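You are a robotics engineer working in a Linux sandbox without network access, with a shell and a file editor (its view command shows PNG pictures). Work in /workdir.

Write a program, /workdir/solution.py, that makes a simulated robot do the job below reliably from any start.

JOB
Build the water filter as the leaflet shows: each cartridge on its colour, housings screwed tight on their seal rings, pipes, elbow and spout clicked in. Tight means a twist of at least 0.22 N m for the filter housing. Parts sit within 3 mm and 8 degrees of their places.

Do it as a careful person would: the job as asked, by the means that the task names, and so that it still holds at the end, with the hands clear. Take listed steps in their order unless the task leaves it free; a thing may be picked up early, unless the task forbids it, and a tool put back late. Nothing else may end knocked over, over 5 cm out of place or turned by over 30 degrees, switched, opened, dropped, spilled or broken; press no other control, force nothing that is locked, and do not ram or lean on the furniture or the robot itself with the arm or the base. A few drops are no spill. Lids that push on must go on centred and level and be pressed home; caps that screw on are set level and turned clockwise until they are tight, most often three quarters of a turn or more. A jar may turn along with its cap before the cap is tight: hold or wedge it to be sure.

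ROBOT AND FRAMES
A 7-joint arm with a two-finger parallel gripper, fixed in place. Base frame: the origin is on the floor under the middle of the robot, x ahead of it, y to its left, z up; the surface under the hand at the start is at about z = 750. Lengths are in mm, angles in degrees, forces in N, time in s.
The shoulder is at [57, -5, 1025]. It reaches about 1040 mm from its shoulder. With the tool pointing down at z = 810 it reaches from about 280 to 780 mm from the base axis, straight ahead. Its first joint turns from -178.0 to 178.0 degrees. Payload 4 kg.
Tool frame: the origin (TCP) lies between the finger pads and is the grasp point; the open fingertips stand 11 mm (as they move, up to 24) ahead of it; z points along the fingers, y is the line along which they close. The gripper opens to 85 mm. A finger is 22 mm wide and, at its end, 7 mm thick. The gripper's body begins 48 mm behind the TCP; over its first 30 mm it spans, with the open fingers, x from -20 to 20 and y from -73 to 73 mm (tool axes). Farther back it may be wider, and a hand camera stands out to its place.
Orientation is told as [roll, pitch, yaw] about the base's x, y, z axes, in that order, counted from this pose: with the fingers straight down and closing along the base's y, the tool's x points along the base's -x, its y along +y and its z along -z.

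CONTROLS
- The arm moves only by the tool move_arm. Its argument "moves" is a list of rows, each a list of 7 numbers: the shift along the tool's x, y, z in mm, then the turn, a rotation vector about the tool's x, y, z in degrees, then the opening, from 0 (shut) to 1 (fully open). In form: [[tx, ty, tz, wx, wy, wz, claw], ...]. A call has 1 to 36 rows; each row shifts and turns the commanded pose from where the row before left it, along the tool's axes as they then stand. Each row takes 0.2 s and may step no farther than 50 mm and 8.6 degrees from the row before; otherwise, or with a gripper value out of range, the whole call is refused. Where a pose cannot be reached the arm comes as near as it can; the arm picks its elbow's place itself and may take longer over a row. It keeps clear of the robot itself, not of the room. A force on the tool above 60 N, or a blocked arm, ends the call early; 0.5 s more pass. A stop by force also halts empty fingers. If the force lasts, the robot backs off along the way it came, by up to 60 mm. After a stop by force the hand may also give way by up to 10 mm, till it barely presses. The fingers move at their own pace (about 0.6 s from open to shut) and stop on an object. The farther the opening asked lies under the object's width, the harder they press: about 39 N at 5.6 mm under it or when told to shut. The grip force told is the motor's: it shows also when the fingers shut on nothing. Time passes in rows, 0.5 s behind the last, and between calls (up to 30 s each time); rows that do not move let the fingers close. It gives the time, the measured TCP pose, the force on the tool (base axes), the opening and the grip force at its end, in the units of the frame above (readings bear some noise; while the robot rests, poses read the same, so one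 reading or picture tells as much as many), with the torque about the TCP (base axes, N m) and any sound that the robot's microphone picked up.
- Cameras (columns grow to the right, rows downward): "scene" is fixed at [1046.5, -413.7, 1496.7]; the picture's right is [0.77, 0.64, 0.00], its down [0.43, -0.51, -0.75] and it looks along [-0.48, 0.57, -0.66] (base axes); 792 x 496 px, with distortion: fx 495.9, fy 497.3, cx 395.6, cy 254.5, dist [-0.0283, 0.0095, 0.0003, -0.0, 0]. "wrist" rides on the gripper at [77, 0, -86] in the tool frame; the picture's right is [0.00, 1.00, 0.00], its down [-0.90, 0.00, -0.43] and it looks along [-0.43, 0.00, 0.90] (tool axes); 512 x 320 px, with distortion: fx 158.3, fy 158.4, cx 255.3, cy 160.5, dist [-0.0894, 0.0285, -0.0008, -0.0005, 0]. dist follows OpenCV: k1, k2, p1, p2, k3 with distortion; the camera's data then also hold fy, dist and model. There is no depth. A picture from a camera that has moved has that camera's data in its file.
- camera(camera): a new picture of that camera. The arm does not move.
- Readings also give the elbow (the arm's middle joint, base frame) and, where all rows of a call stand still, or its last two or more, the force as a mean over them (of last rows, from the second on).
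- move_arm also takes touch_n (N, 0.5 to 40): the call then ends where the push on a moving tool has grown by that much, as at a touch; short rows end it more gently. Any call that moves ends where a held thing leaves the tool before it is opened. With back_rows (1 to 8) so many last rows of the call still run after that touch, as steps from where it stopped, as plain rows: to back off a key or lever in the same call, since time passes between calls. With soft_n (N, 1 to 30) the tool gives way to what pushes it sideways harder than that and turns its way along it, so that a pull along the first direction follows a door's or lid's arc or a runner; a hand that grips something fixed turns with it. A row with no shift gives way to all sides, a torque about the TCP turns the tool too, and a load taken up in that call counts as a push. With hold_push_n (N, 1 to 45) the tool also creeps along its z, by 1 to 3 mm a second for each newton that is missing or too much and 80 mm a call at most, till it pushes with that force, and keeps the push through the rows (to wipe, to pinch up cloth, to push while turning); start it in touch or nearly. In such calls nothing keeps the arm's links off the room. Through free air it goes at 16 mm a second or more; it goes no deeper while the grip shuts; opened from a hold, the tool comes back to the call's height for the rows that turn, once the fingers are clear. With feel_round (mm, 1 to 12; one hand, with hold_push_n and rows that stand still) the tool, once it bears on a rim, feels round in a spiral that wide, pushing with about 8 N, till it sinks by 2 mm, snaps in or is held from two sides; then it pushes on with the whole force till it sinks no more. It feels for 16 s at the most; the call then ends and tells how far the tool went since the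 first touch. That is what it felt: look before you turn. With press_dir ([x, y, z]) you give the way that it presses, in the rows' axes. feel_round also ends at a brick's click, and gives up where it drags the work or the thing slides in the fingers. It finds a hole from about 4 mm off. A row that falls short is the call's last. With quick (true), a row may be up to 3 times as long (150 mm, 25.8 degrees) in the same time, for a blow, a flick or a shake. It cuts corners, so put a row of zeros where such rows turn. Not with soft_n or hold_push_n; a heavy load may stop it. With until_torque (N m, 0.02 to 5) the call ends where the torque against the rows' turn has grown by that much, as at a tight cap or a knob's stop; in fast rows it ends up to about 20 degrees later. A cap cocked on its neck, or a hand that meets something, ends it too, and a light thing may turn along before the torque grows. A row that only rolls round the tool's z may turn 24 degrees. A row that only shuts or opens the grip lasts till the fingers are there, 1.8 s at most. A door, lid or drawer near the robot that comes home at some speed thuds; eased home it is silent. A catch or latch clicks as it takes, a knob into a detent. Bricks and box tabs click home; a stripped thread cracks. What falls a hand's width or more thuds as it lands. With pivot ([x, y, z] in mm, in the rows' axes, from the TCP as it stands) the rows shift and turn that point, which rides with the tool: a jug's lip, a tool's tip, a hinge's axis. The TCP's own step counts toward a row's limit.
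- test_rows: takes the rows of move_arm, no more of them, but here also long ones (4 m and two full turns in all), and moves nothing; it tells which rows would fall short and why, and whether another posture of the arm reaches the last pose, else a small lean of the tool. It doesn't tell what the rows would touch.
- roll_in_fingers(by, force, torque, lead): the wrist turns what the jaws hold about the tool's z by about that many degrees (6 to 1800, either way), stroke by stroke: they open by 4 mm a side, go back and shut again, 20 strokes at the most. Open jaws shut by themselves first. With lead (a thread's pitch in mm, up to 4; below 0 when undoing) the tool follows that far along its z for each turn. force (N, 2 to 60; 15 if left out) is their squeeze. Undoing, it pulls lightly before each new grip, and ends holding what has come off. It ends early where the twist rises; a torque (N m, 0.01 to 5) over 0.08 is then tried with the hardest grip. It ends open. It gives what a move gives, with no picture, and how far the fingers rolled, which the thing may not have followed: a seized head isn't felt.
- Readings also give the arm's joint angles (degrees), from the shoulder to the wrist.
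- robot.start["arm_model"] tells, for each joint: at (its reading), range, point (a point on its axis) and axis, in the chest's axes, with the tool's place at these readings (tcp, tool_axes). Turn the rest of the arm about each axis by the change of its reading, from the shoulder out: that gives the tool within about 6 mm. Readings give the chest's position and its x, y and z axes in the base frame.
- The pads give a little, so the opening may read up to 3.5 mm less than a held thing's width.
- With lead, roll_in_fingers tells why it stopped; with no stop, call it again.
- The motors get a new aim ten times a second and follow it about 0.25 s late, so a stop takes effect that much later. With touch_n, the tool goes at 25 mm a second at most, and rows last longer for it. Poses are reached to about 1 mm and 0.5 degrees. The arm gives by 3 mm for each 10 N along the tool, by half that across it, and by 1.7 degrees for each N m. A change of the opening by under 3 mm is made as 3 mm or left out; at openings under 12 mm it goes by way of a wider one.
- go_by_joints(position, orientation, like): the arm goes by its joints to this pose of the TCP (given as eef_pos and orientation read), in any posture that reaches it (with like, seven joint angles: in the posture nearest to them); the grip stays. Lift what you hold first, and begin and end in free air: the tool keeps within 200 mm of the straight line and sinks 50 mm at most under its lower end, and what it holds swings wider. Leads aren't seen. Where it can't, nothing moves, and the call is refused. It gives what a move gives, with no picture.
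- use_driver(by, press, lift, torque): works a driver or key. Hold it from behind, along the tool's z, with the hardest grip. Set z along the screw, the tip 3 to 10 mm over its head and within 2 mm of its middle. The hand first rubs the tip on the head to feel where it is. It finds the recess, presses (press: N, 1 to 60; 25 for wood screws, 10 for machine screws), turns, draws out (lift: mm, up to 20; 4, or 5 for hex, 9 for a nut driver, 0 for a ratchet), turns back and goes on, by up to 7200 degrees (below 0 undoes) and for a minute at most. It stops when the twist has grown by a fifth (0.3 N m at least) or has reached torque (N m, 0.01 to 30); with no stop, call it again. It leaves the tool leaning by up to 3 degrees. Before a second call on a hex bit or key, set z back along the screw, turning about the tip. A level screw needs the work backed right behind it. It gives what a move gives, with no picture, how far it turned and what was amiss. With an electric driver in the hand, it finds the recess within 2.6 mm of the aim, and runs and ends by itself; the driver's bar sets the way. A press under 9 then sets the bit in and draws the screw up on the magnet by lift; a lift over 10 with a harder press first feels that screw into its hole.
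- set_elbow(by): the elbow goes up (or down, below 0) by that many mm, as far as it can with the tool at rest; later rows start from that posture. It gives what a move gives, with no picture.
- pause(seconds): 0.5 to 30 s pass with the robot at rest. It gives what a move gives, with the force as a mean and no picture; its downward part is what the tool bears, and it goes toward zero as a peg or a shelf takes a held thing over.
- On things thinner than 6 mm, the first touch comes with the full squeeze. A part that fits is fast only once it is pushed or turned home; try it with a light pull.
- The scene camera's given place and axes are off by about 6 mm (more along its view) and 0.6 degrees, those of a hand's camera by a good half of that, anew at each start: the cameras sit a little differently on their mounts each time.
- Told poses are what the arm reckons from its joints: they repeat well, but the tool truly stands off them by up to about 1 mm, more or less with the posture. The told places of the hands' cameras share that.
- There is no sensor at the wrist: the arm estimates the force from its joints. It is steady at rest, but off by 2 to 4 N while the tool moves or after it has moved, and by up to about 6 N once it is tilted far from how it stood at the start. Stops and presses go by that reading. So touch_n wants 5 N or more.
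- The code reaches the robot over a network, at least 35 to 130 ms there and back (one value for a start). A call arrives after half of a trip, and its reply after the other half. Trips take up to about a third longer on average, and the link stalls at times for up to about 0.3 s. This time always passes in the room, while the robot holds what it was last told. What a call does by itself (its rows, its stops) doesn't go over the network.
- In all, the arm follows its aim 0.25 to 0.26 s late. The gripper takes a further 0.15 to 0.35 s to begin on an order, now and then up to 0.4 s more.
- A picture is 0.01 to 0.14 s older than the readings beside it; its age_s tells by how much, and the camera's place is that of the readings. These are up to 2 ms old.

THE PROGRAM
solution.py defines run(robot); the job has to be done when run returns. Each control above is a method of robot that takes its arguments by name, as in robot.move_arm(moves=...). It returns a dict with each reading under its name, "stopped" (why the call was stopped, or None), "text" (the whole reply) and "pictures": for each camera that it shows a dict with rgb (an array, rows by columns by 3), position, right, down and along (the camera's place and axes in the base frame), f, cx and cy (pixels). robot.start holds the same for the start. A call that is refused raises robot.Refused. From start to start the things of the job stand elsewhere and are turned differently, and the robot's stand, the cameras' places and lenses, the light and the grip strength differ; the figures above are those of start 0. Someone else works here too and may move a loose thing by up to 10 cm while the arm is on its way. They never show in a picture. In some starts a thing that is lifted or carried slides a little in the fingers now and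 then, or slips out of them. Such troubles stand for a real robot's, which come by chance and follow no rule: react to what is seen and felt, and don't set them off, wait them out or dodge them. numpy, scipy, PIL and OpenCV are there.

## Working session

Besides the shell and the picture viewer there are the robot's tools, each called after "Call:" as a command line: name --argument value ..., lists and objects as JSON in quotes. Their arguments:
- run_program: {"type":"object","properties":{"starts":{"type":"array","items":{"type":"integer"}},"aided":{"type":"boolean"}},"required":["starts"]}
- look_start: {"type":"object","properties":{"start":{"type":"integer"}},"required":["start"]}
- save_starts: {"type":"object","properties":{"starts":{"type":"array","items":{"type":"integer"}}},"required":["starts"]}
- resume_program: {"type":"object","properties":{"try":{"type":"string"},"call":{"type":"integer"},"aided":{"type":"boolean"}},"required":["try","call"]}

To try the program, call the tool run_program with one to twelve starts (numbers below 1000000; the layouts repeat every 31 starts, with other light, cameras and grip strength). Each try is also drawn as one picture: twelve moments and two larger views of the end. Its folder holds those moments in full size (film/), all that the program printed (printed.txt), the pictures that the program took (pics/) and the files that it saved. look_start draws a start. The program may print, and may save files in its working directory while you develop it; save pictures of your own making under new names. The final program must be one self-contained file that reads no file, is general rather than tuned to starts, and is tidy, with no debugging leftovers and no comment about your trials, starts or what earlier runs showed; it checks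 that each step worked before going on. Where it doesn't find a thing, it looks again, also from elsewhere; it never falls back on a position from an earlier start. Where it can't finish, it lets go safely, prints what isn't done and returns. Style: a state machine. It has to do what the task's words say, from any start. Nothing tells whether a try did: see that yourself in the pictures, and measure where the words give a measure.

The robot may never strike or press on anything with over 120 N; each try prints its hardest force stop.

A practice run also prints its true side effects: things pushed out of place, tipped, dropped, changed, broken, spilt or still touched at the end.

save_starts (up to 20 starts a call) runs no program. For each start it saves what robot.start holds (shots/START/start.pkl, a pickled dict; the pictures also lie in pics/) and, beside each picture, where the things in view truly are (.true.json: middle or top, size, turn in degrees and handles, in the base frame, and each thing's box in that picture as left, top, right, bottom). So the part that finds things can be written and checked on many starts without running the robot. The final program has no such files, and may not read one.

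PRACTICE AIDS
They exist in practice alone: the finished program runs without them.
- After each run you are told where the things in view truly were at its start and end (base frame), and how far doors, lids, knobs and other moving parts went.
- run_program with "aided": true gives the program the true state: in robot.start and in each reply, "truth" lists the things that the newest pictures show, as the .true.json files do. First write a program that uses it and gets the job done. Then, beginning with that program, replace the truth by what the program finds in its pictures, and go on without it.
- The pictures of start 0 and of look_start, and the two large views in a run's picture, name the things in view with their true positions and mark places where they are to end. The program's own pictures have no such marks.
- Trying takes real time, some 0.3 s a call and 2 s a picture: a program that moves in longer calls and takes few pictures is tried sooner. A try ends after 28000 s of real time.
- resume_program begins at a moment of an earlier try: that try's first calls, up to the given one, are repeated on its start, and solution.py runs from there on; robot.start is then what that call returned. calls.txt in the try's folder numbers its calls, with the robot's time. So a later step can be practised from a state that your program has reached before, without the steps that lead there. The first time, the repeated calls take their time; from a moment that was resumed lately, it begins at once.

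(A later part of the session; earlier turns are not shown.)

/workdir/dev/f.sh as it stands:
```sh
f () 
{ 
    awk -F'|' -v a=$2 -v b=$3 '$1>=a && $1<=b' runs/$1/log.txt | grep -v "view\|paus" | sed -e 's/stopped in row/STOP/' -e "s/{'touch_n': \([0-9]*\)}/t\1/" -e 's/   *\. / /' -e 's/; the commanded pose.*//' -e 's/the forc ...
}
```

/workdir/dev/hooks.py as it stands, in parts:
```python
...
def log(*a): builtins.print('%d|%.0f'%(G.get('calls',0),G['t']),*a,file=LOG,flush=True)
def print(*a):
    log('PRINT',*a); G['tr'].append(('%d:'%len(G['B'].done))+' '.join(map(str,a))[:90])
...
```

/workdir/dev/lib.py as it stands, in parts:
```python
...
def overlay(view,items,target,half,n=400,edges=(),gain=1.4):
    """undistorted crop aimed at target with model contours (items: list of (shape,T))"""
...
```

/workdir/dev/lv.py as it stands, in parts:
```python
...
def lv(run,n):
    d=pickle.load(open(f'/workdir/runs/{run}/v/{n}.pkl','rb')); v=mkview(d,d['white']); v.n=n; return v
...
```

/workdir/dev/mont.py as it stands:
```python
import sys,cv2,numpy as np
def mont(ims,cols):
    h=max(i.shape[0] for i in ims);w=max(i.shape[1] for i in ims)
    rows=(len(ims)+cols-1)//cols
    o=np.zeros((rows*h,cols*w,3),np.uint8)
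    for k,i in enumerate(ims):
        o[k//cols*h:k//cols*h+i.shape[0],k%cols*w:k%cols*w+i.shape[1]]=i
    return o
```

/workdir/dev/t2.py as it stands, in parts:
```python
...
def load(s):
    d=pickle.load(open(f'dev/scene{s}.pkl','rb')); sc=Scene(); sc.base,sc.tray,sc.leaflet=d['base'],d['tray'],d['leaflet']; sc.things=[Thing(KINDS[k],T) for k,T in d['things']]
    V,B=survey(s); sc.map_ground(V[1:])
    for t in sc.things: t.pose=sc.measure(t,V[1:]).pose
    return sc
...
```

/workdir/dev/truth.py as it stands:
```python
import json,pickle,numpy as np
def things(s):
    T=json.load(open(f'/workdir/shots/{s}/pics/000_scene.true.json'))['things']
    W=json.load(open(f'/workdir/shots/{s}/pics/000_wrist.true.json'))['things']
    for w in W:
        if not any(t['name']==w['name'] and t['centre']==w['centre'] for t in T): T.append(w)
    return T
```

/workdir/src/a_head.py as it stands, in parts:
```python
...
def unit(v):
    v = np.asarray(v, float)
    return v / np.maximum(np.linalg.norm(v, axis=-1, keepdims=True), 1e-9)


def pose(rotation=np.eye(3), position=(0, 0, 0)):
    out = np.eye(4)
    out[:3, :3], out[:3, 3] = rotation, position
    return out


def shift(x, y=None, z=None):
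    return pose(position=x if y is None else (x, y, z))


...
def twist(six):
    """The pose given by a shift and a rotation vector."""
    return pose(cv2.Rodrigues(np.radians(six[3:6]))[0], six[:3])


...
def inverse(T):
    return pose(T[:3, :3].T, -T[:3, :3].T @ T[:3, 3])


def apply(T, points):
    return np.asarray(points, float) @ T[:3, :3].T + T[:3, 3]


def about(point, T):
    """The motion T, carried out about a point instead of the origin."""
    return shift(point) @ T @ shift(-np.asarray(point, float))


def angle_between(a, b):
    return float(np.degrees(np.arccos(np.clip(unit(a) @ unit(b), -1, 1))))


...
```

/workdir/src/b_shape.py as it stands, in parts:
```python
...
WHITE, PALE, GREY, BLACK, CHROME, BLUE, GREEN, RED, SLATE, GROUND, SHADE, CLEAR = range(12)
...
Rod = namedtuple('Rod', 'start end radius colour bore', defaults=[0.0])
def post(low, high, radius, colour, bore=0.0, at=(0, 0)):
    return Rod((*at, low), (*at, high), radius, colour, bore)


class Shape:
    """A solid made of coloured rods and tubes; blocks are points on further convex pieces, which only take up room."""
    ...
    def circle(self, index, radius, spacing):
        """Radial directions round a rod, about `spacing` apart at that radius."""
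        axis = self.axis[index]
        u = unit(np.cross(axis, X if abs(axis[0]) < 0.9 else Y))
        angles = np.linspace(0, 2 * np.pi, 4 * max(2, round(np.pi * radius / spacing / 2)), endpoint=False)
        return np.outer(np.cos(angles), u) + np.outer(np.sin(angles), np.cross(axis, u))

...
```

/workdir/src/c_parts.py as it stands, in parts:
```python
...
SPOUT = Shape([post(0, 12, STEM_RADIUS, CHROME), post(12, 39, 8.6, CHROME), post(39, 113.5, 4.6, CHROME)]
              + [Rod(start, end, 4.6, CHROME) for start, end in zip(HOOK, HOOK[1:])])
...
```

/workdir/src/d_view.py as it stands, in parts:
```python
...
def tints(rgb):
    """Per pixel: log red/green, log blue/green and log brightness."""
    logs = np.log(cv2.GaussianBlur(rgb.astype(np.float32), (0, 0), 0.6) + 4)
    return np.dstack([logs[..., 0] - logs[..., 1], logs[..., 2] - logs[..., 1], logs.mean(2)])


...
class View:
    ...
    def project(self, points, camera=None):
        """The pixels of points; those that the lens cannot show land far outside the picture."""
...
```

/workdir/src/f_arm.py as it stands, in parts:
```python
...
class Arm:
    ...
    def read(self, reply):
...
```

```bash
cd /workdir && grep -v "   \. \|view" runs/014_start6/log.txt | cut -c1-150 | sed -n 25,110p
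```

```text
78|137  inhand 0.62/84 loose 0.69  [-0.6 -0.8 -0.1 0.8 0.1 -1.0]
78|137  base 0.54/107 [0.21, -0.84, -0.01, -0.23, -0.15, -0.31]
92|155 CHECK 0 elbow real 141
98|163  base 0.77/340 [-0.66, 0.41, -0.12, -0.07, 0.2, 0.45]
98|163  atseat 0.83/144 [2.3 -1.0 0.2 0.1 -1.7 -115.5]
98|163 SWIVEL 0 elbow real 147
108|181 CHECK 0 elbow real 162
114|189  base 0.86/321 [0.07, 0.15, -1.0, 0.16, 0.03, -0.03]
114|189  atseat 0.92/114 [0.7 0.9 0.8 2.0 -0.8 -1.8]
114|189 NEXT_STEP 1 spout real 167
114|189 LOCATE 1 spout real 167
121|198  measure spout 0.71/204 moved [-0.8 -0.5 0.3] at [787.7 176.7 767.1] up [1.0, 0.04, 0.08]
121|198 PLAN 1 spout real 173
121|198  plan housing park cost 20.9 w33 gc0.0 lean 10>9 r 792>708
121|198 PICK 1 spout real 179
126|209  measure housing 0.97/211 moved [0.1 -0.0 -0.0] at [776.8 178.3 818.1] up [-0.0, 0.0, 1.0]
126|209  near 0.91/69 [0.2 0.0 -0.1]
131|217 CARRY 1 spout real 192
133|218  inhand 0.97/51   [1.9 0.1 1.4 -0.4 0.1 -0.0]
136|233 SET_DOWN 1 spout real 204
138|234  inhand 1.00/53   [1.8 0.2 1.5 -0.2 -0.7 0.0]
147|245 LOCATE 1 spout real 214
154|254  measure spout 0.70/333 moved [1.3 0.5 -0.8] at [789.0 177.2 766.3] up [1.0, -0.04, 0.03]
154|254 PLAN 1 spout real 219
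154|254  plan spout park cost 13.0 w12 gc1.4 lean 14>14 r 835>494
154|254 PICK 1 spout real 226
160|270  measure spout 0.67/521 moved [-0.4 -0.5 0.8] at [788.6 176.7 767.1] up [1.0, -0.05, 0.05]
160|270  near 0.64/189 [-0.1 -0.2 0.6]
165|277 PRINT PICK: the fingers closed to 17 mm, not on the spout
165|277 RECOVER 1 spout real 240
166|278 SURVEY 1 spout real 241
198|314  base 0.87/1383 [-0.25, 0.05, -0.34, 0.06, -0.01, 0.0]
198|314  atseat 0.09/483 [-4.7 -3.0 12.9 -2.4 2.7 -11.6]
198|314  atseat 0.11/462 [-0.9 -2.4 18.2 -0.8 1.8 58.8]
198|314  atseat 0.11/514 [-2.2 -3.5 13.9 0.8 2.3 108.9]
198|314  atseat 0.10/513 [-2.2 -0.9 15.5 1.4 0.8 117.8]
198|314  atseat 0.06/461 [-0.9 -3.2 17.4 1.2 3.7 165.5]
198|314  atseat 0.13/485 [-0.6 -2.7 16.8 -1.0 -1.1 -119.4]
198|314  atseat 0.12/507 [-0.6 -2.1 16.6 -0.4 0.3 -92.8]
198|314  atseat 0.11/506 [-0.3 -1.9 16.0 0.2 0.2 -62.1]
198|314  search housing ['[701.9 122.3 816.8]', '[693.8 -19.7 816.7]', '[227.2 676.0 812.7]'] 
198|314  search sediment cartridge ['[374.7 383.5 803.7]'] 
198|314  search carbon cartridge ['[324.8 469.6 802.9]'] 
198|314  search mineral cartridge ['[233.8 358.8 803.8]'] 
198|314  search seal ring ['[394.8 263.6 765.1]', '[529.7 129.2 765.1]', '[462.3 196.4 765.2]'] 
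198|314  search pipe ['[400.2 494.9 772.8]', '[273.9 541.6 770.4]'] 
198|314  search spout ['[785.4 178.9 767.9]'] 
198|314 NEXT_STEP 1 spout real 289
198|314 LOCATE 1 spout real 289
205|342  measure spout 0.69/339 moved [0.6 -0.6 -1.7] at [785.9 178.2 766.2] up [1.0, -0.08, 0.02]
205|342 PLAN 1 spout real 301
205|342  plan spout park cost 11.1 w12 gc1.4 lean 26>26 r 844>578
205|342 PICK 1 spout real 306
211|358  measure spout 0.67/510 moved [-1.0 0.1 -0.1] at [785.0 178.3 766.1] up [1.0, 0.04, 0.07]
211|358  near 0.74/189 [-0.2 0.2 0.5]
216|365 CARRY 1 spout real 320
218|366  inhand 0.74/184 loose 0.76  [1.8 0.4 0.1 -0.2 0.9 -5.3]
221|381 SET_DOWN 1 spout real 333
223|382  inhand 0.66/185 loose 0.70  [1.8 0.5 0.4 -0.0 0.9 -4.0]
232|394 LOCATE 1 spout real 342
240|403  measure spout 0.79/332 moved [-0.5 -2.2 0.9] at [145.3 586.3 759.2] up [1.0, -0.09, -0.04]
240|403 PLAN 1 spout real 348
240|403  plan spout seat yaw -14 cost 8.4 w10 gc1.1 lean 62>29 r 626>660
240|403 PICK 1 spout real 352
246|420  measure spout 0.76/460 moved [-0.1 -0.4 -0.1] at [145.2 585.9 759.1] up [1.0, -0.09, -0.04]
246|420  near 0.75/129 [-0.1 -0.5 -0.0]
251|427 CARRY 1 spout real 365
253|428  inhand 0.53/67 loose 0.67 SLID [11.3 0.7 -1.2 0.3 -11.5 -2.6]
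256|440 SEAT 1 spout real 375
258|441  inhand 0.31/56 loose 0.40  [-0.6 0.5 -0.2 -1.3 -3.0 0.7]
258|441  base 0.83/86 [-0.34, 0.83, 0.05, -0.0, -0.0, -0.27]
261|444  inhand 0.30/57 loose 0.35  [-0.5 -0.6 -0.1 -0.3 -3.3 -0.3]
261|444  base 0.69/70 [0.25, -0.6, 0.04, 0.06, -0.01, 0.21]
276|470  inhand 0.35/59 loose 0.31  [-0.6 0.7 -0.2 -1.7 -3.9 1.0]
276|470  base 0.85/70 [0.5, -0.33, -0.04, 0.01, 0.03, 0.19]
279|472  inhand 0.22/57 loose 0.25  [-0.9 -0.2 -0.5 -0.8 -3.0 0.1]
279|472  base 0.85/61 [0.07, 0.74, 0.13, -0.0, 0.01, -0.47]
290|489 CHECK 1 spout real 440
296|495  base 0.91/204 [-0.09, -0.94, -0.14, -0.04, 0.0, 0.36]
296|495  atseat 0.12/159 [1.1 -0.2 15.9 0.8 0.9 -36.2]
296|495 PRINT CHECK: the spout is not in its seat
296|495 RECOVER 1 spout real 445
297|497 SURVEY 1 spout real 446
328|533  base 0.69/1254 [0.11, 0.55, -0.17, 0.02, -0.02, 0.01]
328|533  atseat 0.08/386 [-1.2 -0.2 12.7 0.0 0.5 18.0]
328|533  atseat 0.11/362 [0.1 -0.0 17.7 0.1 -0.0 60.7]
```

```bash
cd /workdir && cat dev/lv.py; grep -n "view" runs/014_start6/log.txt | awk -F'[:|]' '$2>=150 && $2<=296' | awk '{print $1,$NF}' | tr '\n' ' '; . dev/f.sh; f 014_start6 246 292 110
```

```text
exec(open('/workdir/dev/lib.py').read())
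def lv(run,n):
    d=pickle.load(open(f'/workdir/runs/{run}/v/{n}.pkl','rb')); v=mkview(d,d['white']); v.n=n; return v
def lscene(run,name):
    d=pickle.load(open(f'/workdir/runs/{run}/v/{name}.pkl','rb')); sc=Scene(); sc.base,sc.tray,sc.leaflet,sc.ground=d['base'],d['tray'],d['leaflet'],d['ground']
    sc.things=[Thing(KINDS[k],T,m) for k,T,m in d['things']]; kin=Kinematics.__new__(Kinematics); kin.__dict__=d['kin']; return sc,kin,(sc.things[d['part']] if d['part'] is not None else None),d
if __name__=='__main__' and len(sys.argv)>2 and sys.argv[1].isdigit():
    # lv.py cols run:n[:half[:x,y,z]] ...   crop round the step's part with its believed pose
    ims=[]
    for a in sys.argv[2:]:
        r,n,*k=a.split(':'); v=lv(r,n); d=v.d
        if k and k[0]=='f': im=cv2.convertScaleAbs(v.rgb[:,:,::-1],alpha=1.3)
        else:
            if 'load' in d: sh,T=KINDS[d['load'][0]].shape,v.tool@d['load'][1]
            else: kk,T=d['things'][d['part'] or 0]; sh=KINDS[kk].shape
            c=apply(T,sh.middle) if len(k)<2 else np.array(k[1].split(','),float)
            im=overlay(v,[(sh,T)] if len(k)<2 else [],c,float(k[0]) if k else sh.reach*1.6,n=330,gain=1.2)
        cv2.putText(im,a[4:],(5,15),0,0.45,(0,0,255),1); ims.append(im)
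    cv2.imwrite('/workdir/dev/z.png',mont(ims,int(sys.argv[1])))
196:151|251 32 199:154|254 33 209:160|270 34 225:171|285 35 228:174|288 36 231:177|291 37 234:180|295 38 237:183|298 39 240:186|302 40 243:189|304 41 246:192|308 42 249:195|312 43 252:198|314 44 274:202|338 45 277:205|342 46 287:211|358 47 297:218|366 48 304:223|382 49 320:237|400 50 323:240|403 51 333:246|420 52 343:253|428 53 350:258|441 54 355:261|444 55 372:276|470 56 377:279|472 57 393:292|490 58 397:296|495 59 246  measure spout 0.76/460 moved [-0.1 -0.4 -0.1] at [145.2 585.9 759.1] up [1.0, -0.09, -0.04]
246  near 0.75/129 [-0.1 -0.5 -0.0]
247 move 1  p [125.7 611.8 781.0] F [0.7 1.0 -1.3] Mz 0.29 w 24.4   
248 move 4 t9 p [139.2 610.8 773.0] F [0.7 1.9 -3.2] Mz 0.19 w 24.4   
249 move 1  p [139.1 610.8 773.0] F [0.9 2.0 -3.0] Mz 0.15 w 9.9   
251 move 6  p [139.1 610.0 813.5] F [1.7 0.7 -3.3] Mz 0.15 w 9.9   
251 CARRY 1 spout real 365
253  inhand 0.53/67 loose 0.67 SLID [11.3 0.7 -1.2 0.3 -11.5 -2.6]
254 move 5  p [138.9 610.0 921.8] F [0.7 0.9 -4.3] Mz 0.20 w 9.9   
255 move 27  p [632.7 176.3 980.6] F [0.8 0.9 0.2] Mz -0.01 w 9.9   
256 move 6 t15 p [632.5 177.8 900.3] F [0.3 0.3 0.7] Mz 0.01 w 9.9   
256 SEAT 1 spout real 375
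258  inhand 0.31/56 loose 0.40  [-0.6 0.5 -0.2 -1.3 -3.0 0.7]
258  base 0.83/86 [-0.34, 0.83, 0.05, -0.0, -0.0, -0.27]
259 move 3 t9 p [631.9 178.9 892.6] F [-0.1 0.1 -0.1] Mz 0.00 w 9.9   
261  inhand 0.30/57 loose 0.35  [-0.5 -0.6 -0.1 -0.3 -3.3 -0.3]
261  base 0.69/70 [0.25, -0.6, 0.04, 0.06, -0.01, 0.21]
262 move 2 t9 p [632.1 178.0 886.9] F [0.7 -0.8 1.1] Mz -0.10 w 9.9   
264 move 3  p [632.3 178.0 884.8] F [-0.1 -0.7 2.2] Mz -0.18 w 9.9   
265 move 3  p [632.4 178.2 884.8] F [-0.9 -0.7 6.2] Mz -0.21 w 9.9   
266 move 3  p [632.5 179.6 884.3] F [-1.6 -0.2 9.3] Mz -0.21 w 9.9   
267 move 3  p [631.8 180.9 883.5] F [-2.5 1.4 13.3] Mz 0.01 w 9.9   
268 move 16  p [631.8 181.5 882.7] F [-2.6 1.2 11.0] Mz -0.05 w 9.9   
269 move 16  p [631.9 181.1 882.2] F [-2.6 1.7 11.1] Mz -0.11 w 9.9   
270 move 16  p [632.0 180.0 881.6] F [-2.2 2.0 8.3] Mz 0.02 w 9.9   
271 move 3  p [631.3 182.4 880.5] F [-3.1 2.5 11.0] Mz 0.08 w 9.9   
272 move 4  p [631.0 182.1 880.5] F [-1.5 2.8 5.4] Mz 0.08 w 9.9   
273 move 3  p [631.3 181.6 880.6] F [-0.6 2.1 2.7] Mz 0.09 w 9.9   
274 move 4  p [630.7 179.5 898.5] F [0.5 0.9 -1.3] Mz 0.08 w 9.9   
276  inhand 0.35/59 loose 0.31  [-0.6 0.7 -0.2 -1.7 -3.9 1.0]
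276  base 0.85/70 [0.5, -0.33, -0.04, 0.01, 0.03, 0.19]
277 move 2 t9 p [633.0 178.4 891.8] F [-1.2 0.9 -0.1] Mz -0.15 w 9.9   
279  inhand 0.22/57 loose 0.25  [-0.9 -0.2 -0.5 -0.8 -3.0 0.1]
279  base 0.85/61 [0.07, 0.74, 0.13, -0.0, 0.01, -0.47]
280 move 2 t9 p [632.7 177.1 886.9] F [-0.9 0.4 -0.8] Mz -0.04 w 9.9   
282 move 3  p [633.0 177.3 883.9] F [-1.1 0.2 -0.3] Mz -0.05 w 9.9   
283 move 3  p [632.8 177.6 881.4] F [-1.2 0.2 1.0] Mz 0.06 w 9.9   
284 move 3  p [632.9 177.8 881.4] F [-2.1 0.2 4.8] Mz 0.05 w 9.9   
285 move 3  p [631.9 179.0 880.7] F [-2.2 0.8 8.0] Mz -0.21 w 9.9   
286 move 3  p [631.4 180.4 879.7] F [-3.4 2.1 10.9] Mz 0.01 w 9.9   
287 move 16  p [632.1 177.3 872.1] F [-0.3 -0.3 -1.4] Mz -0.12 w 9.9   
288 move 3  p [632.1 177.6 869.4] F [0.3 0.3 0.5] Mz -0.05 w 9.9   
289 move 1  p [632.0 177.1 869.2] F [0.2 -0.1 -0.1] Mz -0.08 w 29.7   
290 move 4  p [637.8 166.8 912.9] F [-0.2 0.1 -0.1] Mz -0.06 w 29.7   
290 CHECK 1 spout real 440
```

```bash
cd /workdir && python3 dev/lv.py 3 014_start6:52:f 014_start6:53:f 014_start6:54:f 014_start6:55:f 014_start6:57:f 014_start6:58:f
```

```text
(no output)
```

View /workdir/dev/z.png

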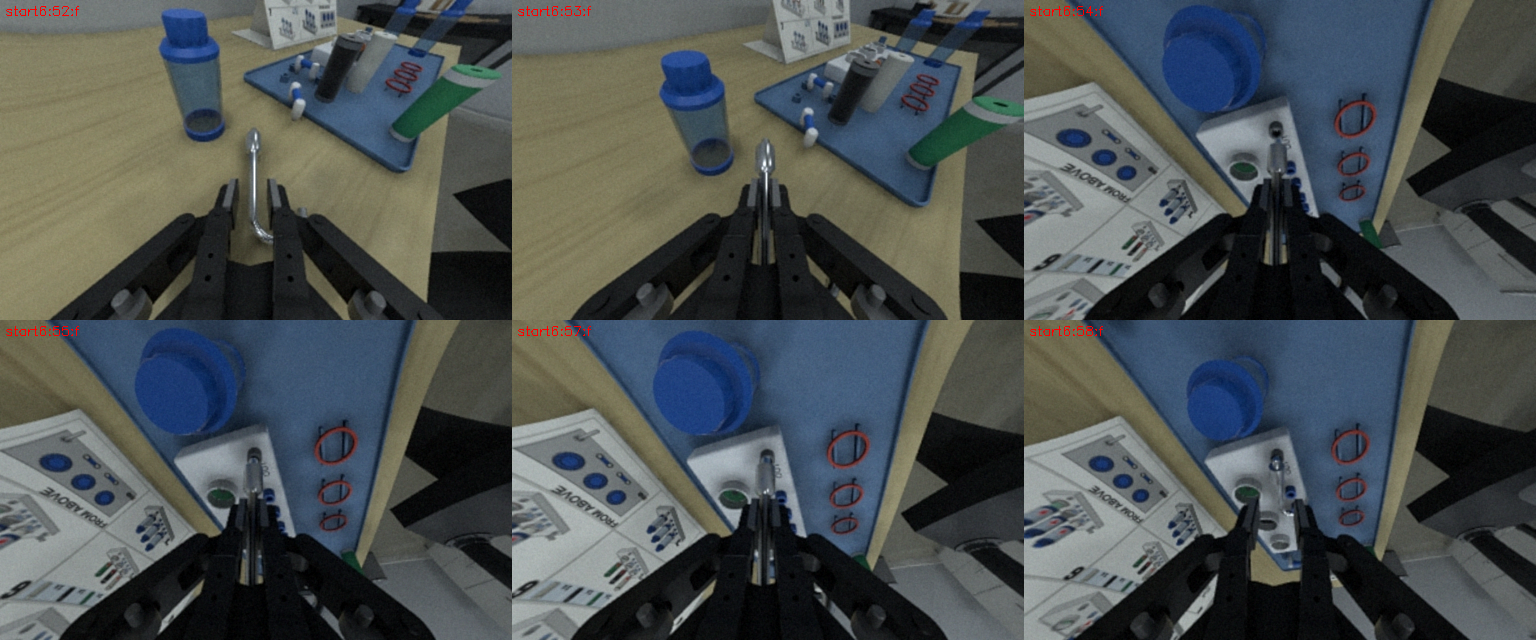

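```bash
cd /workdir && cat dev/lib.py | head -40; cat > dev/t.py <<'E'
exec(open('/workdir/dev/lv.py').read().split("if __name__")[0])
r='014_start6'
g0=lv(r,53).d['load'][1]; g1=lv(r,54).d['load'][1]
print('tip in tool',g0[:3,3],g1[:3,3],'axis',g0[:3,2],g1[:3,2])
ims=[]
for n in (53,54,55,57):
    v=lv(r,n)
    for g in (None,g0,g1):
        T=v.tool@(g0 if g is None else g)
        ims.append(overlay(v,[] if g is None else [(SPOUT,T)],apply(v.tool@g0,(0,0,25)),40,n=330,gain=1.5))
        if g is not None: print(n,'tip in base',apply(inverse(v.d['base']),T[:3,3]))
cv2.imwrite('dev/z.png',mont(ims,6))
E
python3 dev/t.py
```

```text
import glob,sys,pickle,json,time
sys.path.insert(0,'/workdir/dev')
for f in sorted(glob.glob('/workdir/src/[a-z]_*.py')): exec(compile(open(f).read(),f,'exec'))
from mont import mont
from truth import things
np.set_printoptions(precision=2,suppress=True,linewidth=200)
def overlay(view,items,target,half,n=400,edges=(),gain=1.4):
    """undistorted crop aimed at target with model contours (items: list of (shape,T))"""
    P=view.pose; z=unit(target-P[:3,3]); x=unit(P[:3,0]-z*(z@P[:3,0])); y=np.cross(z,x)
    g=np.linspace(-half,half,n); G=target+g[None,:,None]*x+g[:,None,None]*y
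    uv=view.project(G).astype(np.float32)
    im=cv2.convertScaleAbs(cv2.remap(np.ascontiguousarray(view.rgb[:,:,::-1]),uv,None,cv2.INTER_CUBIC),alpha=gain*150/np.exp(view.white[2]))
    D=np.linalg.norm(target-P[:3,3])
    def dot(r,c):
        q=np.c_[r@x,r@y]/(r@z)[:,None]*D; q=(q+half)/(2*half)*(n-1)
        for u in q:
            if abs(u).max()<5000: cv2.circle(im,(int(u[0]*16),int(u[1]*16)),16,c,-1,cv2.LINE_AA,4)
    for sh,T in items:
        pts=visible_contours(view,sh,T)[0]
        if len(pts): dot(apply(T,pts)-P[:3,3],(0,255,255))
    for e in edges:
        if len(e.pixels): dot(view.rays(e.pixels),(0,0,255))
    return im
def tpose(t,z=None):
    c=np.array(t['centre'],float)
    if z is not None: c[2]=z
    return shift(c)@turn(Z,t['yaw'])
def hand_mask_rough(v):
    v.free[186:]=0; v.free[186:255,205:305]=1
def mkview(d,white=None):
    v=View(dict(right=d['told'][:3,0],down=d['told'][:3,1],along=d['told'][:3,2],position=d['told'][:3,3],f=d['focus'][0],fy=d['focus'][1],cx=d['centre'][0],cy=d['centre'][1],dist=d['lens'],rgb=d['rgb']),white)
    v.pose=d['pose']; v.tool=d['tool']; v.width=d['width']; v.name=d.get('name'); v.d=d; mask_hand(v,v.tool,v.width); return v
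class FakeEye(Eye):
    def __init__(s): s.correction=np.eye(4)
    def place(s,v): v.pose=v.told@s.correction
def recal(V,cal,B0):
    e=FakeEye(); B=e.calibrate(cal,B0)
    for v in V: e.place(v)
    return B,e.correction
tip in tool [24.32  0.36 75.56] [23.76 -0.06 78.03] axis [-0.49 -0.   -0.87] [-0.31  0.02 -0.95]
53 tip in base [-464.78  -30.95   44.63]
53 tip in base [-463.57  -29.41   42.96]
54 tip in base [131.76 -43.26  67.85]
54 tip in base [130.62 -42.53  65.67]
55 tip in base [135.62 -42.24  59.53]
55 tip in base [134.62 -41.47  57.31]
57 tip in base [137.08 -41.83  59.29]
57 tip in base [136.1  -41.07  57.05]
```

View /workdir/dev/z.png

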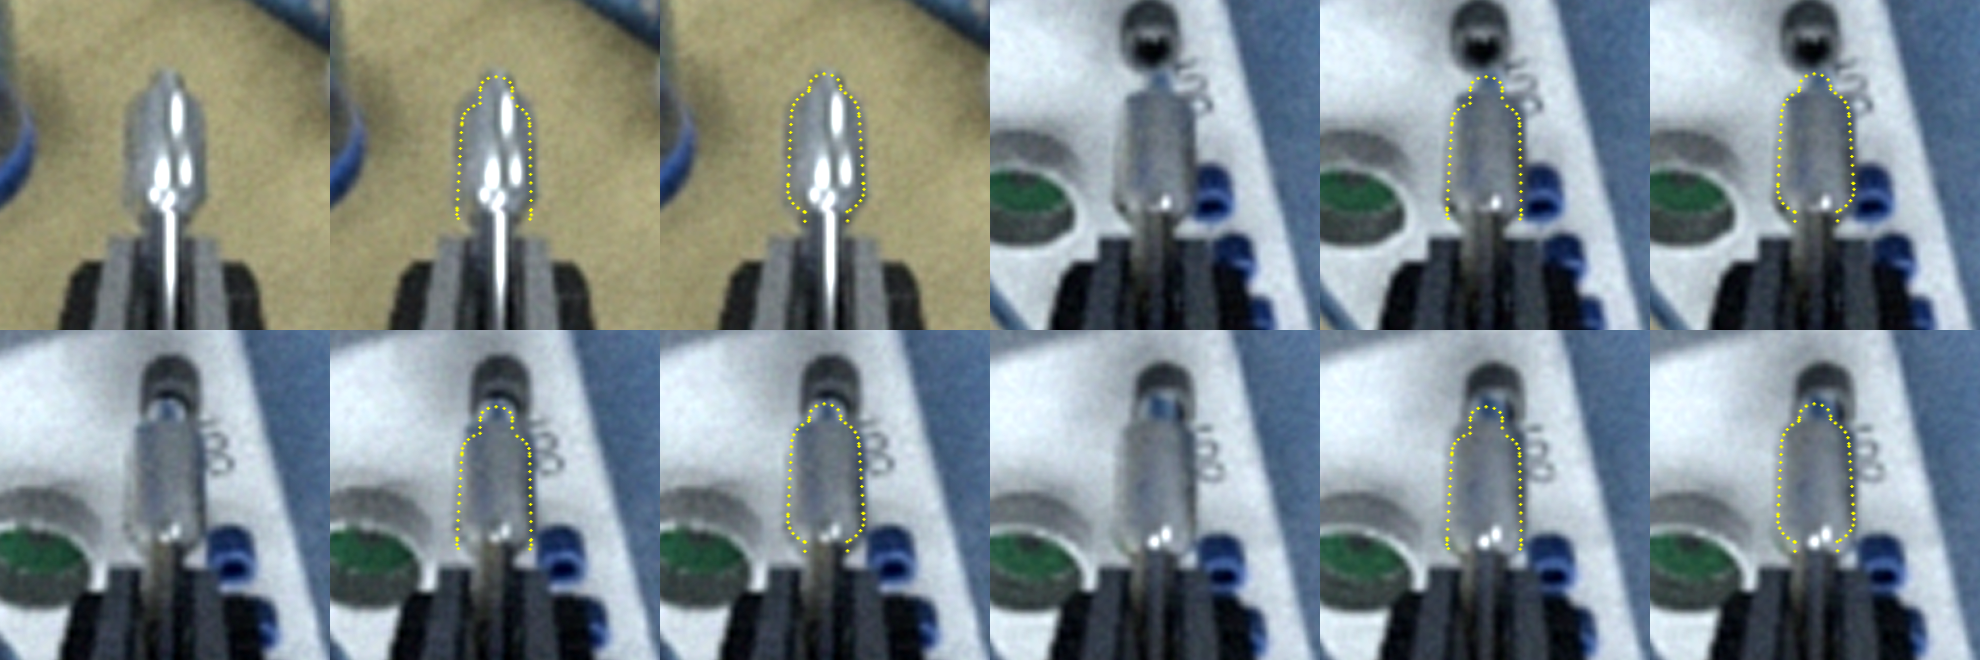

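```bash
cd /workdir && python3 - <<'E'
import json,glob
for s in (5,6,16,0):
    for t in json.load(open(glob.glob(f'shots/{s}/pics/*scene*.true.json')[0])):
        if 'spout' in json.dumps(t): print(s,json.dumps(t)[:330])
E
cat > dev/t.py <<'E'
exec(open('/workdir/dev/lv.py').read().split("if __name__")[0])
r='014_start6'
ims=[]
for n in (34,47,48,49,50,52):
    v=lv(r,n); d=v.d
    T=v.tool@d['load'][1] if 'load' in d else d['things'][d['part']][1]
    ims.append(overlay(v,[],apply(T,SPOUT.middle),85,n=500,gain=1.2))
cv2.imwrite('dev/z.png',mont(ims,3))
E
python3 dev/t.py
```

```text
(no output)
```

View /workdir/dev/z.png

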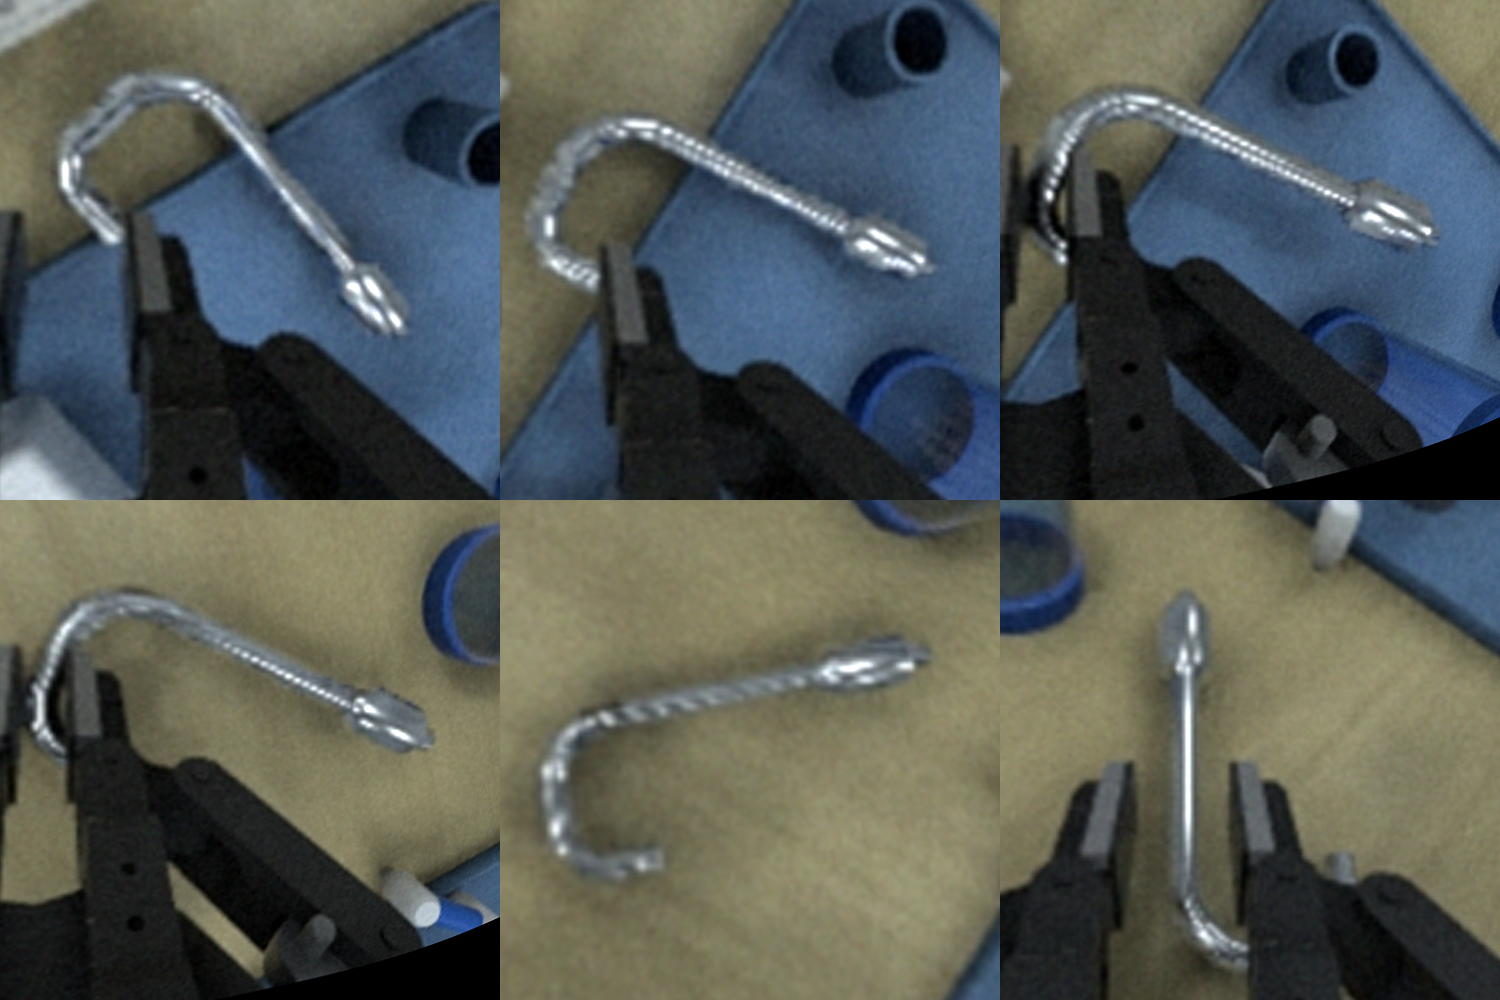

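```bash
cd /workdir && cat dev/truth.py; python3 - <<'E'
import sys; sys.path.insert(0,'dev')
from truth import things
for s in (5,6,16,0):
    T=things(s)
    for t in (T.values() if isinstance(T,dict) else T):
        if 'spout' in str(t) or 'tap' in str(t): print(s,str(t)[:300])
E
cat > dev/t.py <<'E'
exec(open('/workdir/dev/lv.py').read().split("if __name__")[0])
ims=[]
def rect(v,T):
    ys=np.arange(20,-80,-0.25); zs=np.arange(155,-10,-0.25)
    P=np.stack([0*zs[:,None]+0*ys,ys+0*zs[:,None],zs[:,None]+0*ys],-1)
    im=cv2.convertScaleAbs(cv2.remap(np.ascontiguousarray(v.rgb[:,:,::-1]),v.project(apply(T,P)).astype(np.float32),None,cv2.INTER_CUBIC),alpha=1.2*150/np.exp(v.white[2]))
    for y in range(10,-80,-10):
        for z in range(0,155,10): cv2.circle(im,(int((20-y)*4),int((155-z)*4)),1,(0,0,255) if y and z%50 else (0,255,255),-1)
    return im
for r,n in (('014_start6',34),('014_start6',47),('014_start6',49),('014_start6',51),('014_start16',20)):
    v=lv(r,n); d=v.d
    T=v.tool@d['load'][1] if 'load' in d else d['things'][d['part']][1]
    ims.append(rect(v,T))
cv2.imwrite('dev/z.png',mont(ims,5))
E
python3 dev/t.py
```

```text
import json,pickle,numpy as np
def things(s):
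    T=json.load(open(f'/workdir/shots/{s}/pics/000_scene.true.json'))['things']
    W=json.load(open(f'/workdir/shots/{s}/pics/000_wrist.true.json'))['things']
    for w in W:
        if not any(t['name']==w['name'] and t['centre']==w['centre'] for t in T): T.append(w)
    return T
5 {'name': 'filter spout', 'centre': [740.0, 133.0, 828.0], 'size': [20.0, 65.0, 144.0], 'yaw': -45.0, 'tilt': 2, 'foot_top_z': [755.0, 901.0], 'box': [608, 301, 633, 362]}
6 {'name': 'filter spout', 'centre': [790.0, 175.0, 767.0], 'size': [20.0, 65.0, 144.0], 'yaw': -139.0, 'tilt': 88, 'foot_top_z': [754.0, 780.0], 'box': [584, 329, 638, 397]}
16 {'name': 'filter spout', 'centre': [899.0, 76.0, 763.0], 'size': [20.0, 65.0, 144.0], 'yaw': -102.0, 'tilt': 93, 'foot_top_z': [750.0, 777.0], 'box': [540, 306, 576, 358]}
0 {'name': 'filter spout', 'centre': [919.0, 46.0, 761.0], 'size': [20.0, 65.0, 144.0], 'yaw': -122.0, 'tilt': 85, 'foot_top_z': [739.0, 784.0], 'box': [472, 378, 540, 454]}
```

View /workdir/dev/z.png

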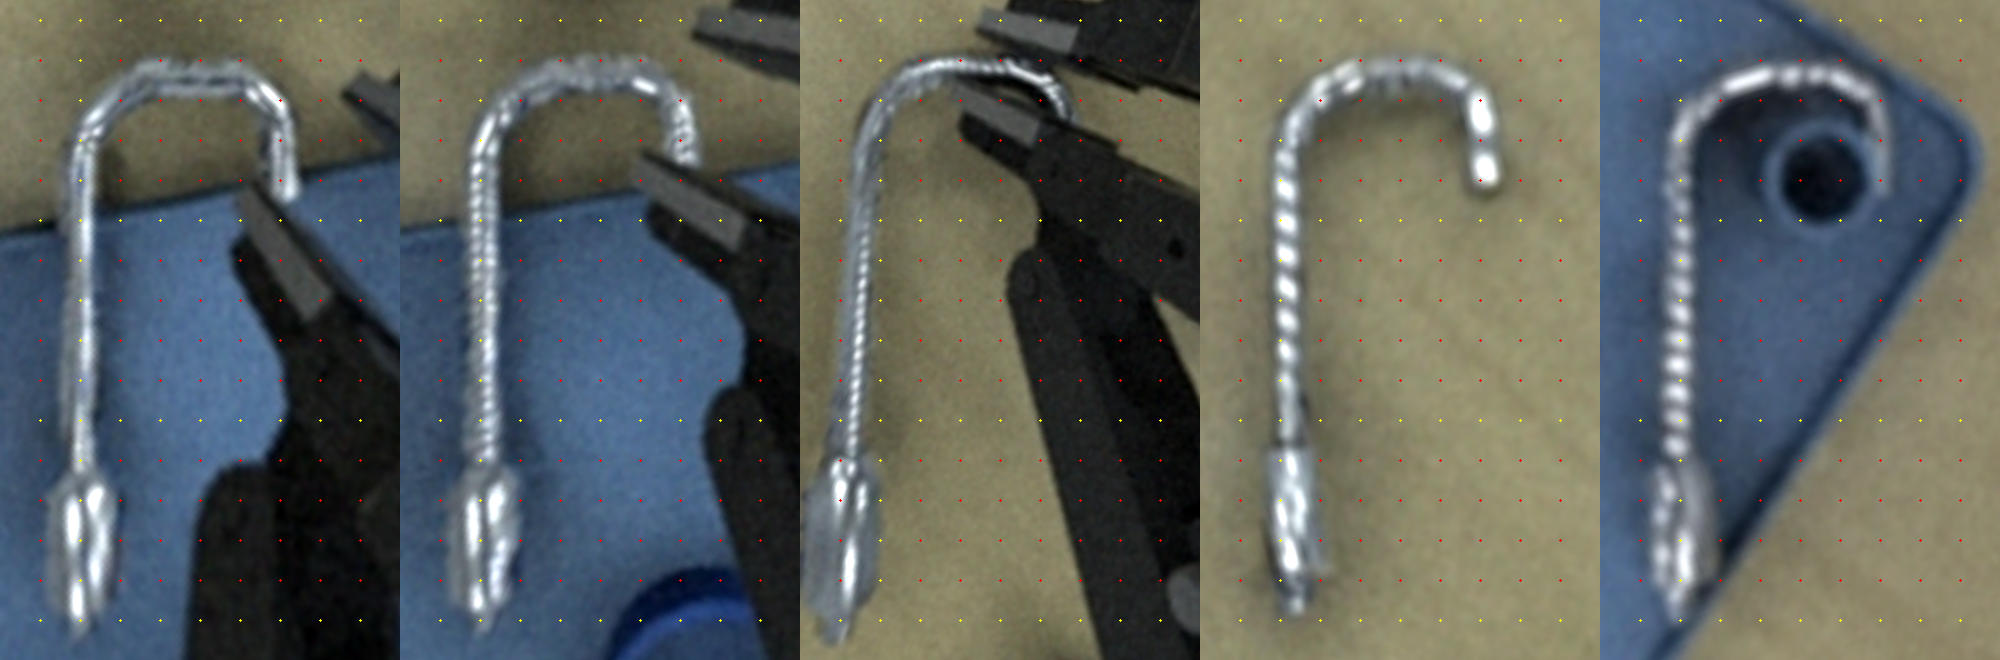

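```bash
cd /workdir && cat > dev/geo5.py <<'E'
exec(open('/workdir/dev/lv.py').read().split("if __name__")[0])
def model(p):
    st,cr,ct,z1,y2,z2,y3,y4,z5,z6,z7,sr=p
    H=[(0,0,z1),(0,-y2,z2),(0,-y3,139),(0,-y4,139),(0,-50+(50-y4)*.3,z5),(0,-50,z6),(0,-50,z7)]
    return Shape([post(0,st,sr,CHROME),post(st,ct,cr,CHROME),post(ct,z1,5,CHROME)]+[Rod(a,b,5,CHROME) for a,b in zip(H,H[1:])])
p0=np.array([12,9.8,41,120,5,133,16,38,135,126,110,4.4])
groups=[]
for r,ns in (('014_start6',(32,33,34)),('014_start6',(45,46,47)),('014_start6',(50,51,52)),('014_start16',(18,19)),('014_start6',(48,)),('014_start6',(49,))):
    V=[lv(r,n) for n in ns]; d=V[-1].d
    T=V[-1].tool@d['load'][1] if 'load' in d else d['things'][d['part']][1]
    if r=='014_start6' and ns[0]==32: V=V[2:]
    groups.append([V,T@shift(0,0,-3.5)])
# silhouette render and compare on chroma
def fg(v):
    t=tints(v.rgb)-v.white; return t
def setup(v,T):
    sh=model(p0); px=v.project(apply(T,sh.skin)); m=np.zeros(v.free.shape,np.uint8)
    for q in np.int32(px): cv2.circle(m,tuple(map(int,q)),3,1,-1)
    ring=cv2.dilate(m,np.ones((7,7),np.uint8))&(1-m)&v.free
    rgb=v.rgb.astype(np.float32)/np.exp(np.array([v.white[0],0,v.white[1]]))
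    ch=np.log((rgb[...,2]+4)/(rgb[...,0]+4))
    bg=cv2.GaussianBlur(ch*ring,(0,0),5)/(cv2.GaussianBlur(ring.astype(np.float32),(0,0),5)+1e-4)
    var=cv2.GaussianBlur(ch*ch*ring,(0,0),5)/(cv2.GaussianBlur(ring.astype(np.float32),(0,0),5)+1e-4)-bg**2
    ok=(m&v.free)>0; ok&=var<0.03
    ys,xs=np.nonzero(ok)
    a=np.clip((ch-bg)/(0.05-bg),-0.3,1.2)[ok]
    return np.c_[xs,ys].astype(float),a,v.rays(np.c_[xs,ys].astype(float)),rgb.mean(2)[ok]/np.exp(v.white[2])
D=[[setup(v,T) for v in V] for V,T in groups]
def cover(sh,v,T,rays):
    e=apply(inverse(T),v.pose[:3,3]); R=rays@T[:3,:3]
    dist=np.linalg.norm(sh.middle-e); ts=dist+np.arange(-85,86,1.5)
    out=[]
    # nearest approach per rod
    best=np.full(len(R),1e9)
    for i in range(len(sh.rods)):
        a,ax,L=sh.start[i],sh.axis[i],sh.length[i]; w=e-a
        b=R@ax; d=R@w; f=ax@w; s=np.clip((f-b*d)/np.maximum(1-b*b,1e-6),0,L); t0=b*s-d
        for dt in np.linspace(-1,1,9)*sh.radius[i]:
            P=e+R*(t0+dt)[:,None]-a; al=P@ax; rad=np.sqrt(np.maximum((P*P).sum(1)-al*al,0))
            if i<3: ac,be=rad-sh.radius[i],np.maximum(-al,al-L); g=np.hypot(np.maximum(ac,0),np.maximum(be,0))+np.minimum(np.maximum(ac,be),0)
            else: g=np.hypot(rad,np.maximum(np.maximum(-al,al-L),0))-5
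            best=np.minimum(best,g/t0*v.focus[0])
    return 1/(1+np.exp(np.clip(best/0.5,-30,30)))
def res(x):
    sh=model(x[:12]); out=[(x[:12]-p0)/10]
    for k,((V,T),Ds) in enumerate(zip(groups,D)):
        s=x[12+6*k:18+6*k]; Tk=T@about((0,-15,80),twist(s)); out.append(s/3)
        for v,(px,a,rays,l) in zip(V,Ds): out.append((cover(sh,v,Tk,rays)-a)*np.where(l>1.1,0.3,1))
    return np.concatenate(out)
x=least_squares(res,np.r_[p0,np.zeros(6*len(groups))],loss='soft_l1',f_scale=.3,diff_step=None,x_scale=1,max_nfev=15).x
print(x[:12]); print(x[12:].reshape(-1,6))
ims=[]
for k,(V,T) in enumerate(groups):
    Tk=T@about((0,-15,80),twist(x[12+6*k:18+6*k])); print(Tk[2,:3],apply(Tk,model(x[:12]).skin)[:,2].min())
    ims.append(overlay(V[-1],[(model(x[:12]),Tk)],apply(Tk,(0,-15,70)),85,n=500,gain=1.2))
cv2.imwrite('dev/z.png',mont(ims,3))
E
time python3 dev/geo5.py
```

```text
[ 10.69   7.59  37.15 118.94   4.84 130.42  17.01  40.5  132.96 126.92 114.55   2.76]
[[ -0.5    0.27  -0.4   -0.14  -0.7    0.01]
 [  1.33  -0.72   0.8   -0.01   0.68  -7.18]
 [ -2.18  -0.31   1.4   -0.12   0.81  -4.95]
 [ -0.44   0.74   3.51  -0.31   0.82  -0.21]
 [-13.77   5.46   2.28   2.08  -2.21   1.11]
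 [-14.24  10.94   4.53   9.37  11.24  -0.93]]
[ 1.   -0.04  0.02] 755.86913003899
[1.   0.05 0.03] 758.0634918861465
[ 1.   -0.01 -0.02] 749.3658718055552
[-0.99 -0.12 -0.09] 753.8563144019944
[1.   0.02 0.02] 783.3793218333722
[ 0.96 -0.07  0.27] 737.3514344164066
real	1m9.382s
user	1m11.381s
sys	0m0.244s
```

View /workdir/dev/z.png

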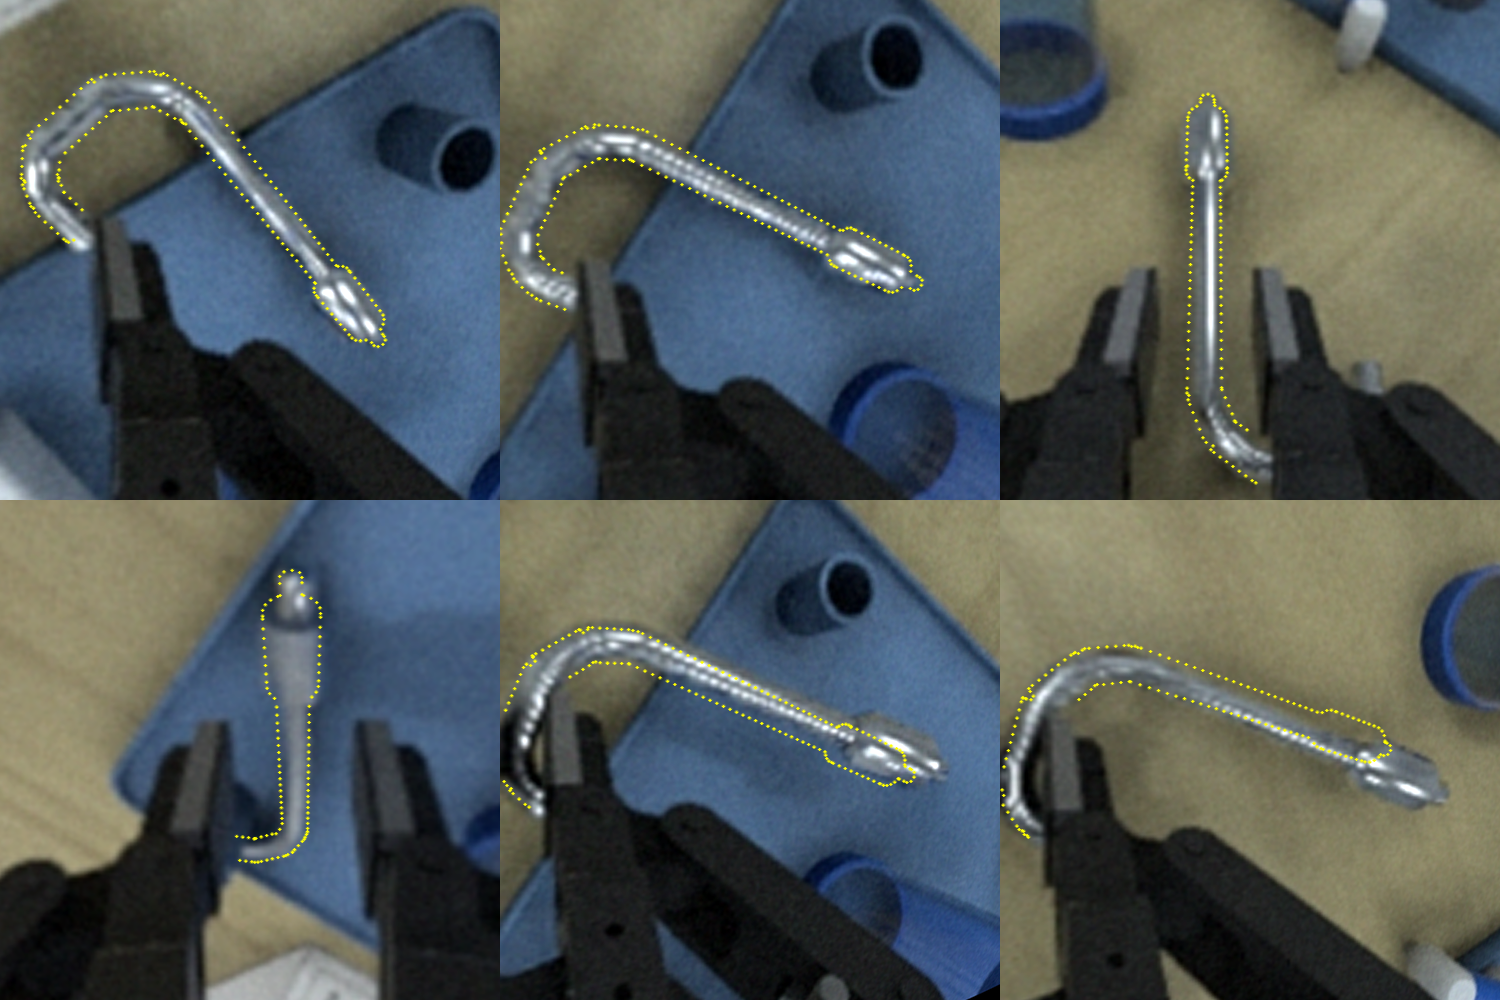

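```bash
cd /workdir && cat > dev/t.py <<'E'
exec(open('/workdir/dev/lv.py').read().split("if __name__")[0])
ims=[]
def rect(v,T):
    e=apply(inverse(T),v.pose[:3,3]); side=unit(np.cross(Z,e))
    us=np.arange(-16,16,0.125); zs=np.arange(60,-10,-0.125)
    P=us[None,:,None]*side+zs[:,None,None]*Z
    im=cv2.remap(np.ascontiguousarray(v.rgb[:,:,::-1]),v.project(apply(T,P)).astype(np.float32),None,cv2.INTER_LANCZOS4)
    im=cv2.convertScaleAbs(im,alpha=1.6*150/np.exp(v.white[2]))
    for y in range(-15,16,5):
        for z in range(-5,60,5): cv2.circle(im,(int((y+16)*8),int((60-z)*8)),1,(0,0,255) if y%10 or z%10 else (0,255,255),-1)
    cv2.putText(im,'%d %d'%(angle_between(e-[0,0,25],Z),np.linalg.norm(e-[0,0,25])),(5,15),0,0.5,(0,0,255),1)
    return im
L=[('014_start6',34),('014_start6',47),('014_start6',48),('014_start6',49),('014_start6',52),('014_start6',53),('014_start6',54),('014_start16',19),('014_start16',18),('014_start16',20),('014_start16',21),('014_start6',50),('014_start6',51),('014_start6',46)]
for r,n in L:
    v=lv(r,n); d=v.d
    T=v.tool@d['load'][1] if 'load' in d else d['things'][d['part']][1]
    if n==54: T=v.tool@lv(r,53).d['load'][1]
    ims.append(rect(v,T))
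cv2.imwrite('dev/z.png',mont(ims,7))
E
python3 dev/t.py
```

```text
(no output)
```

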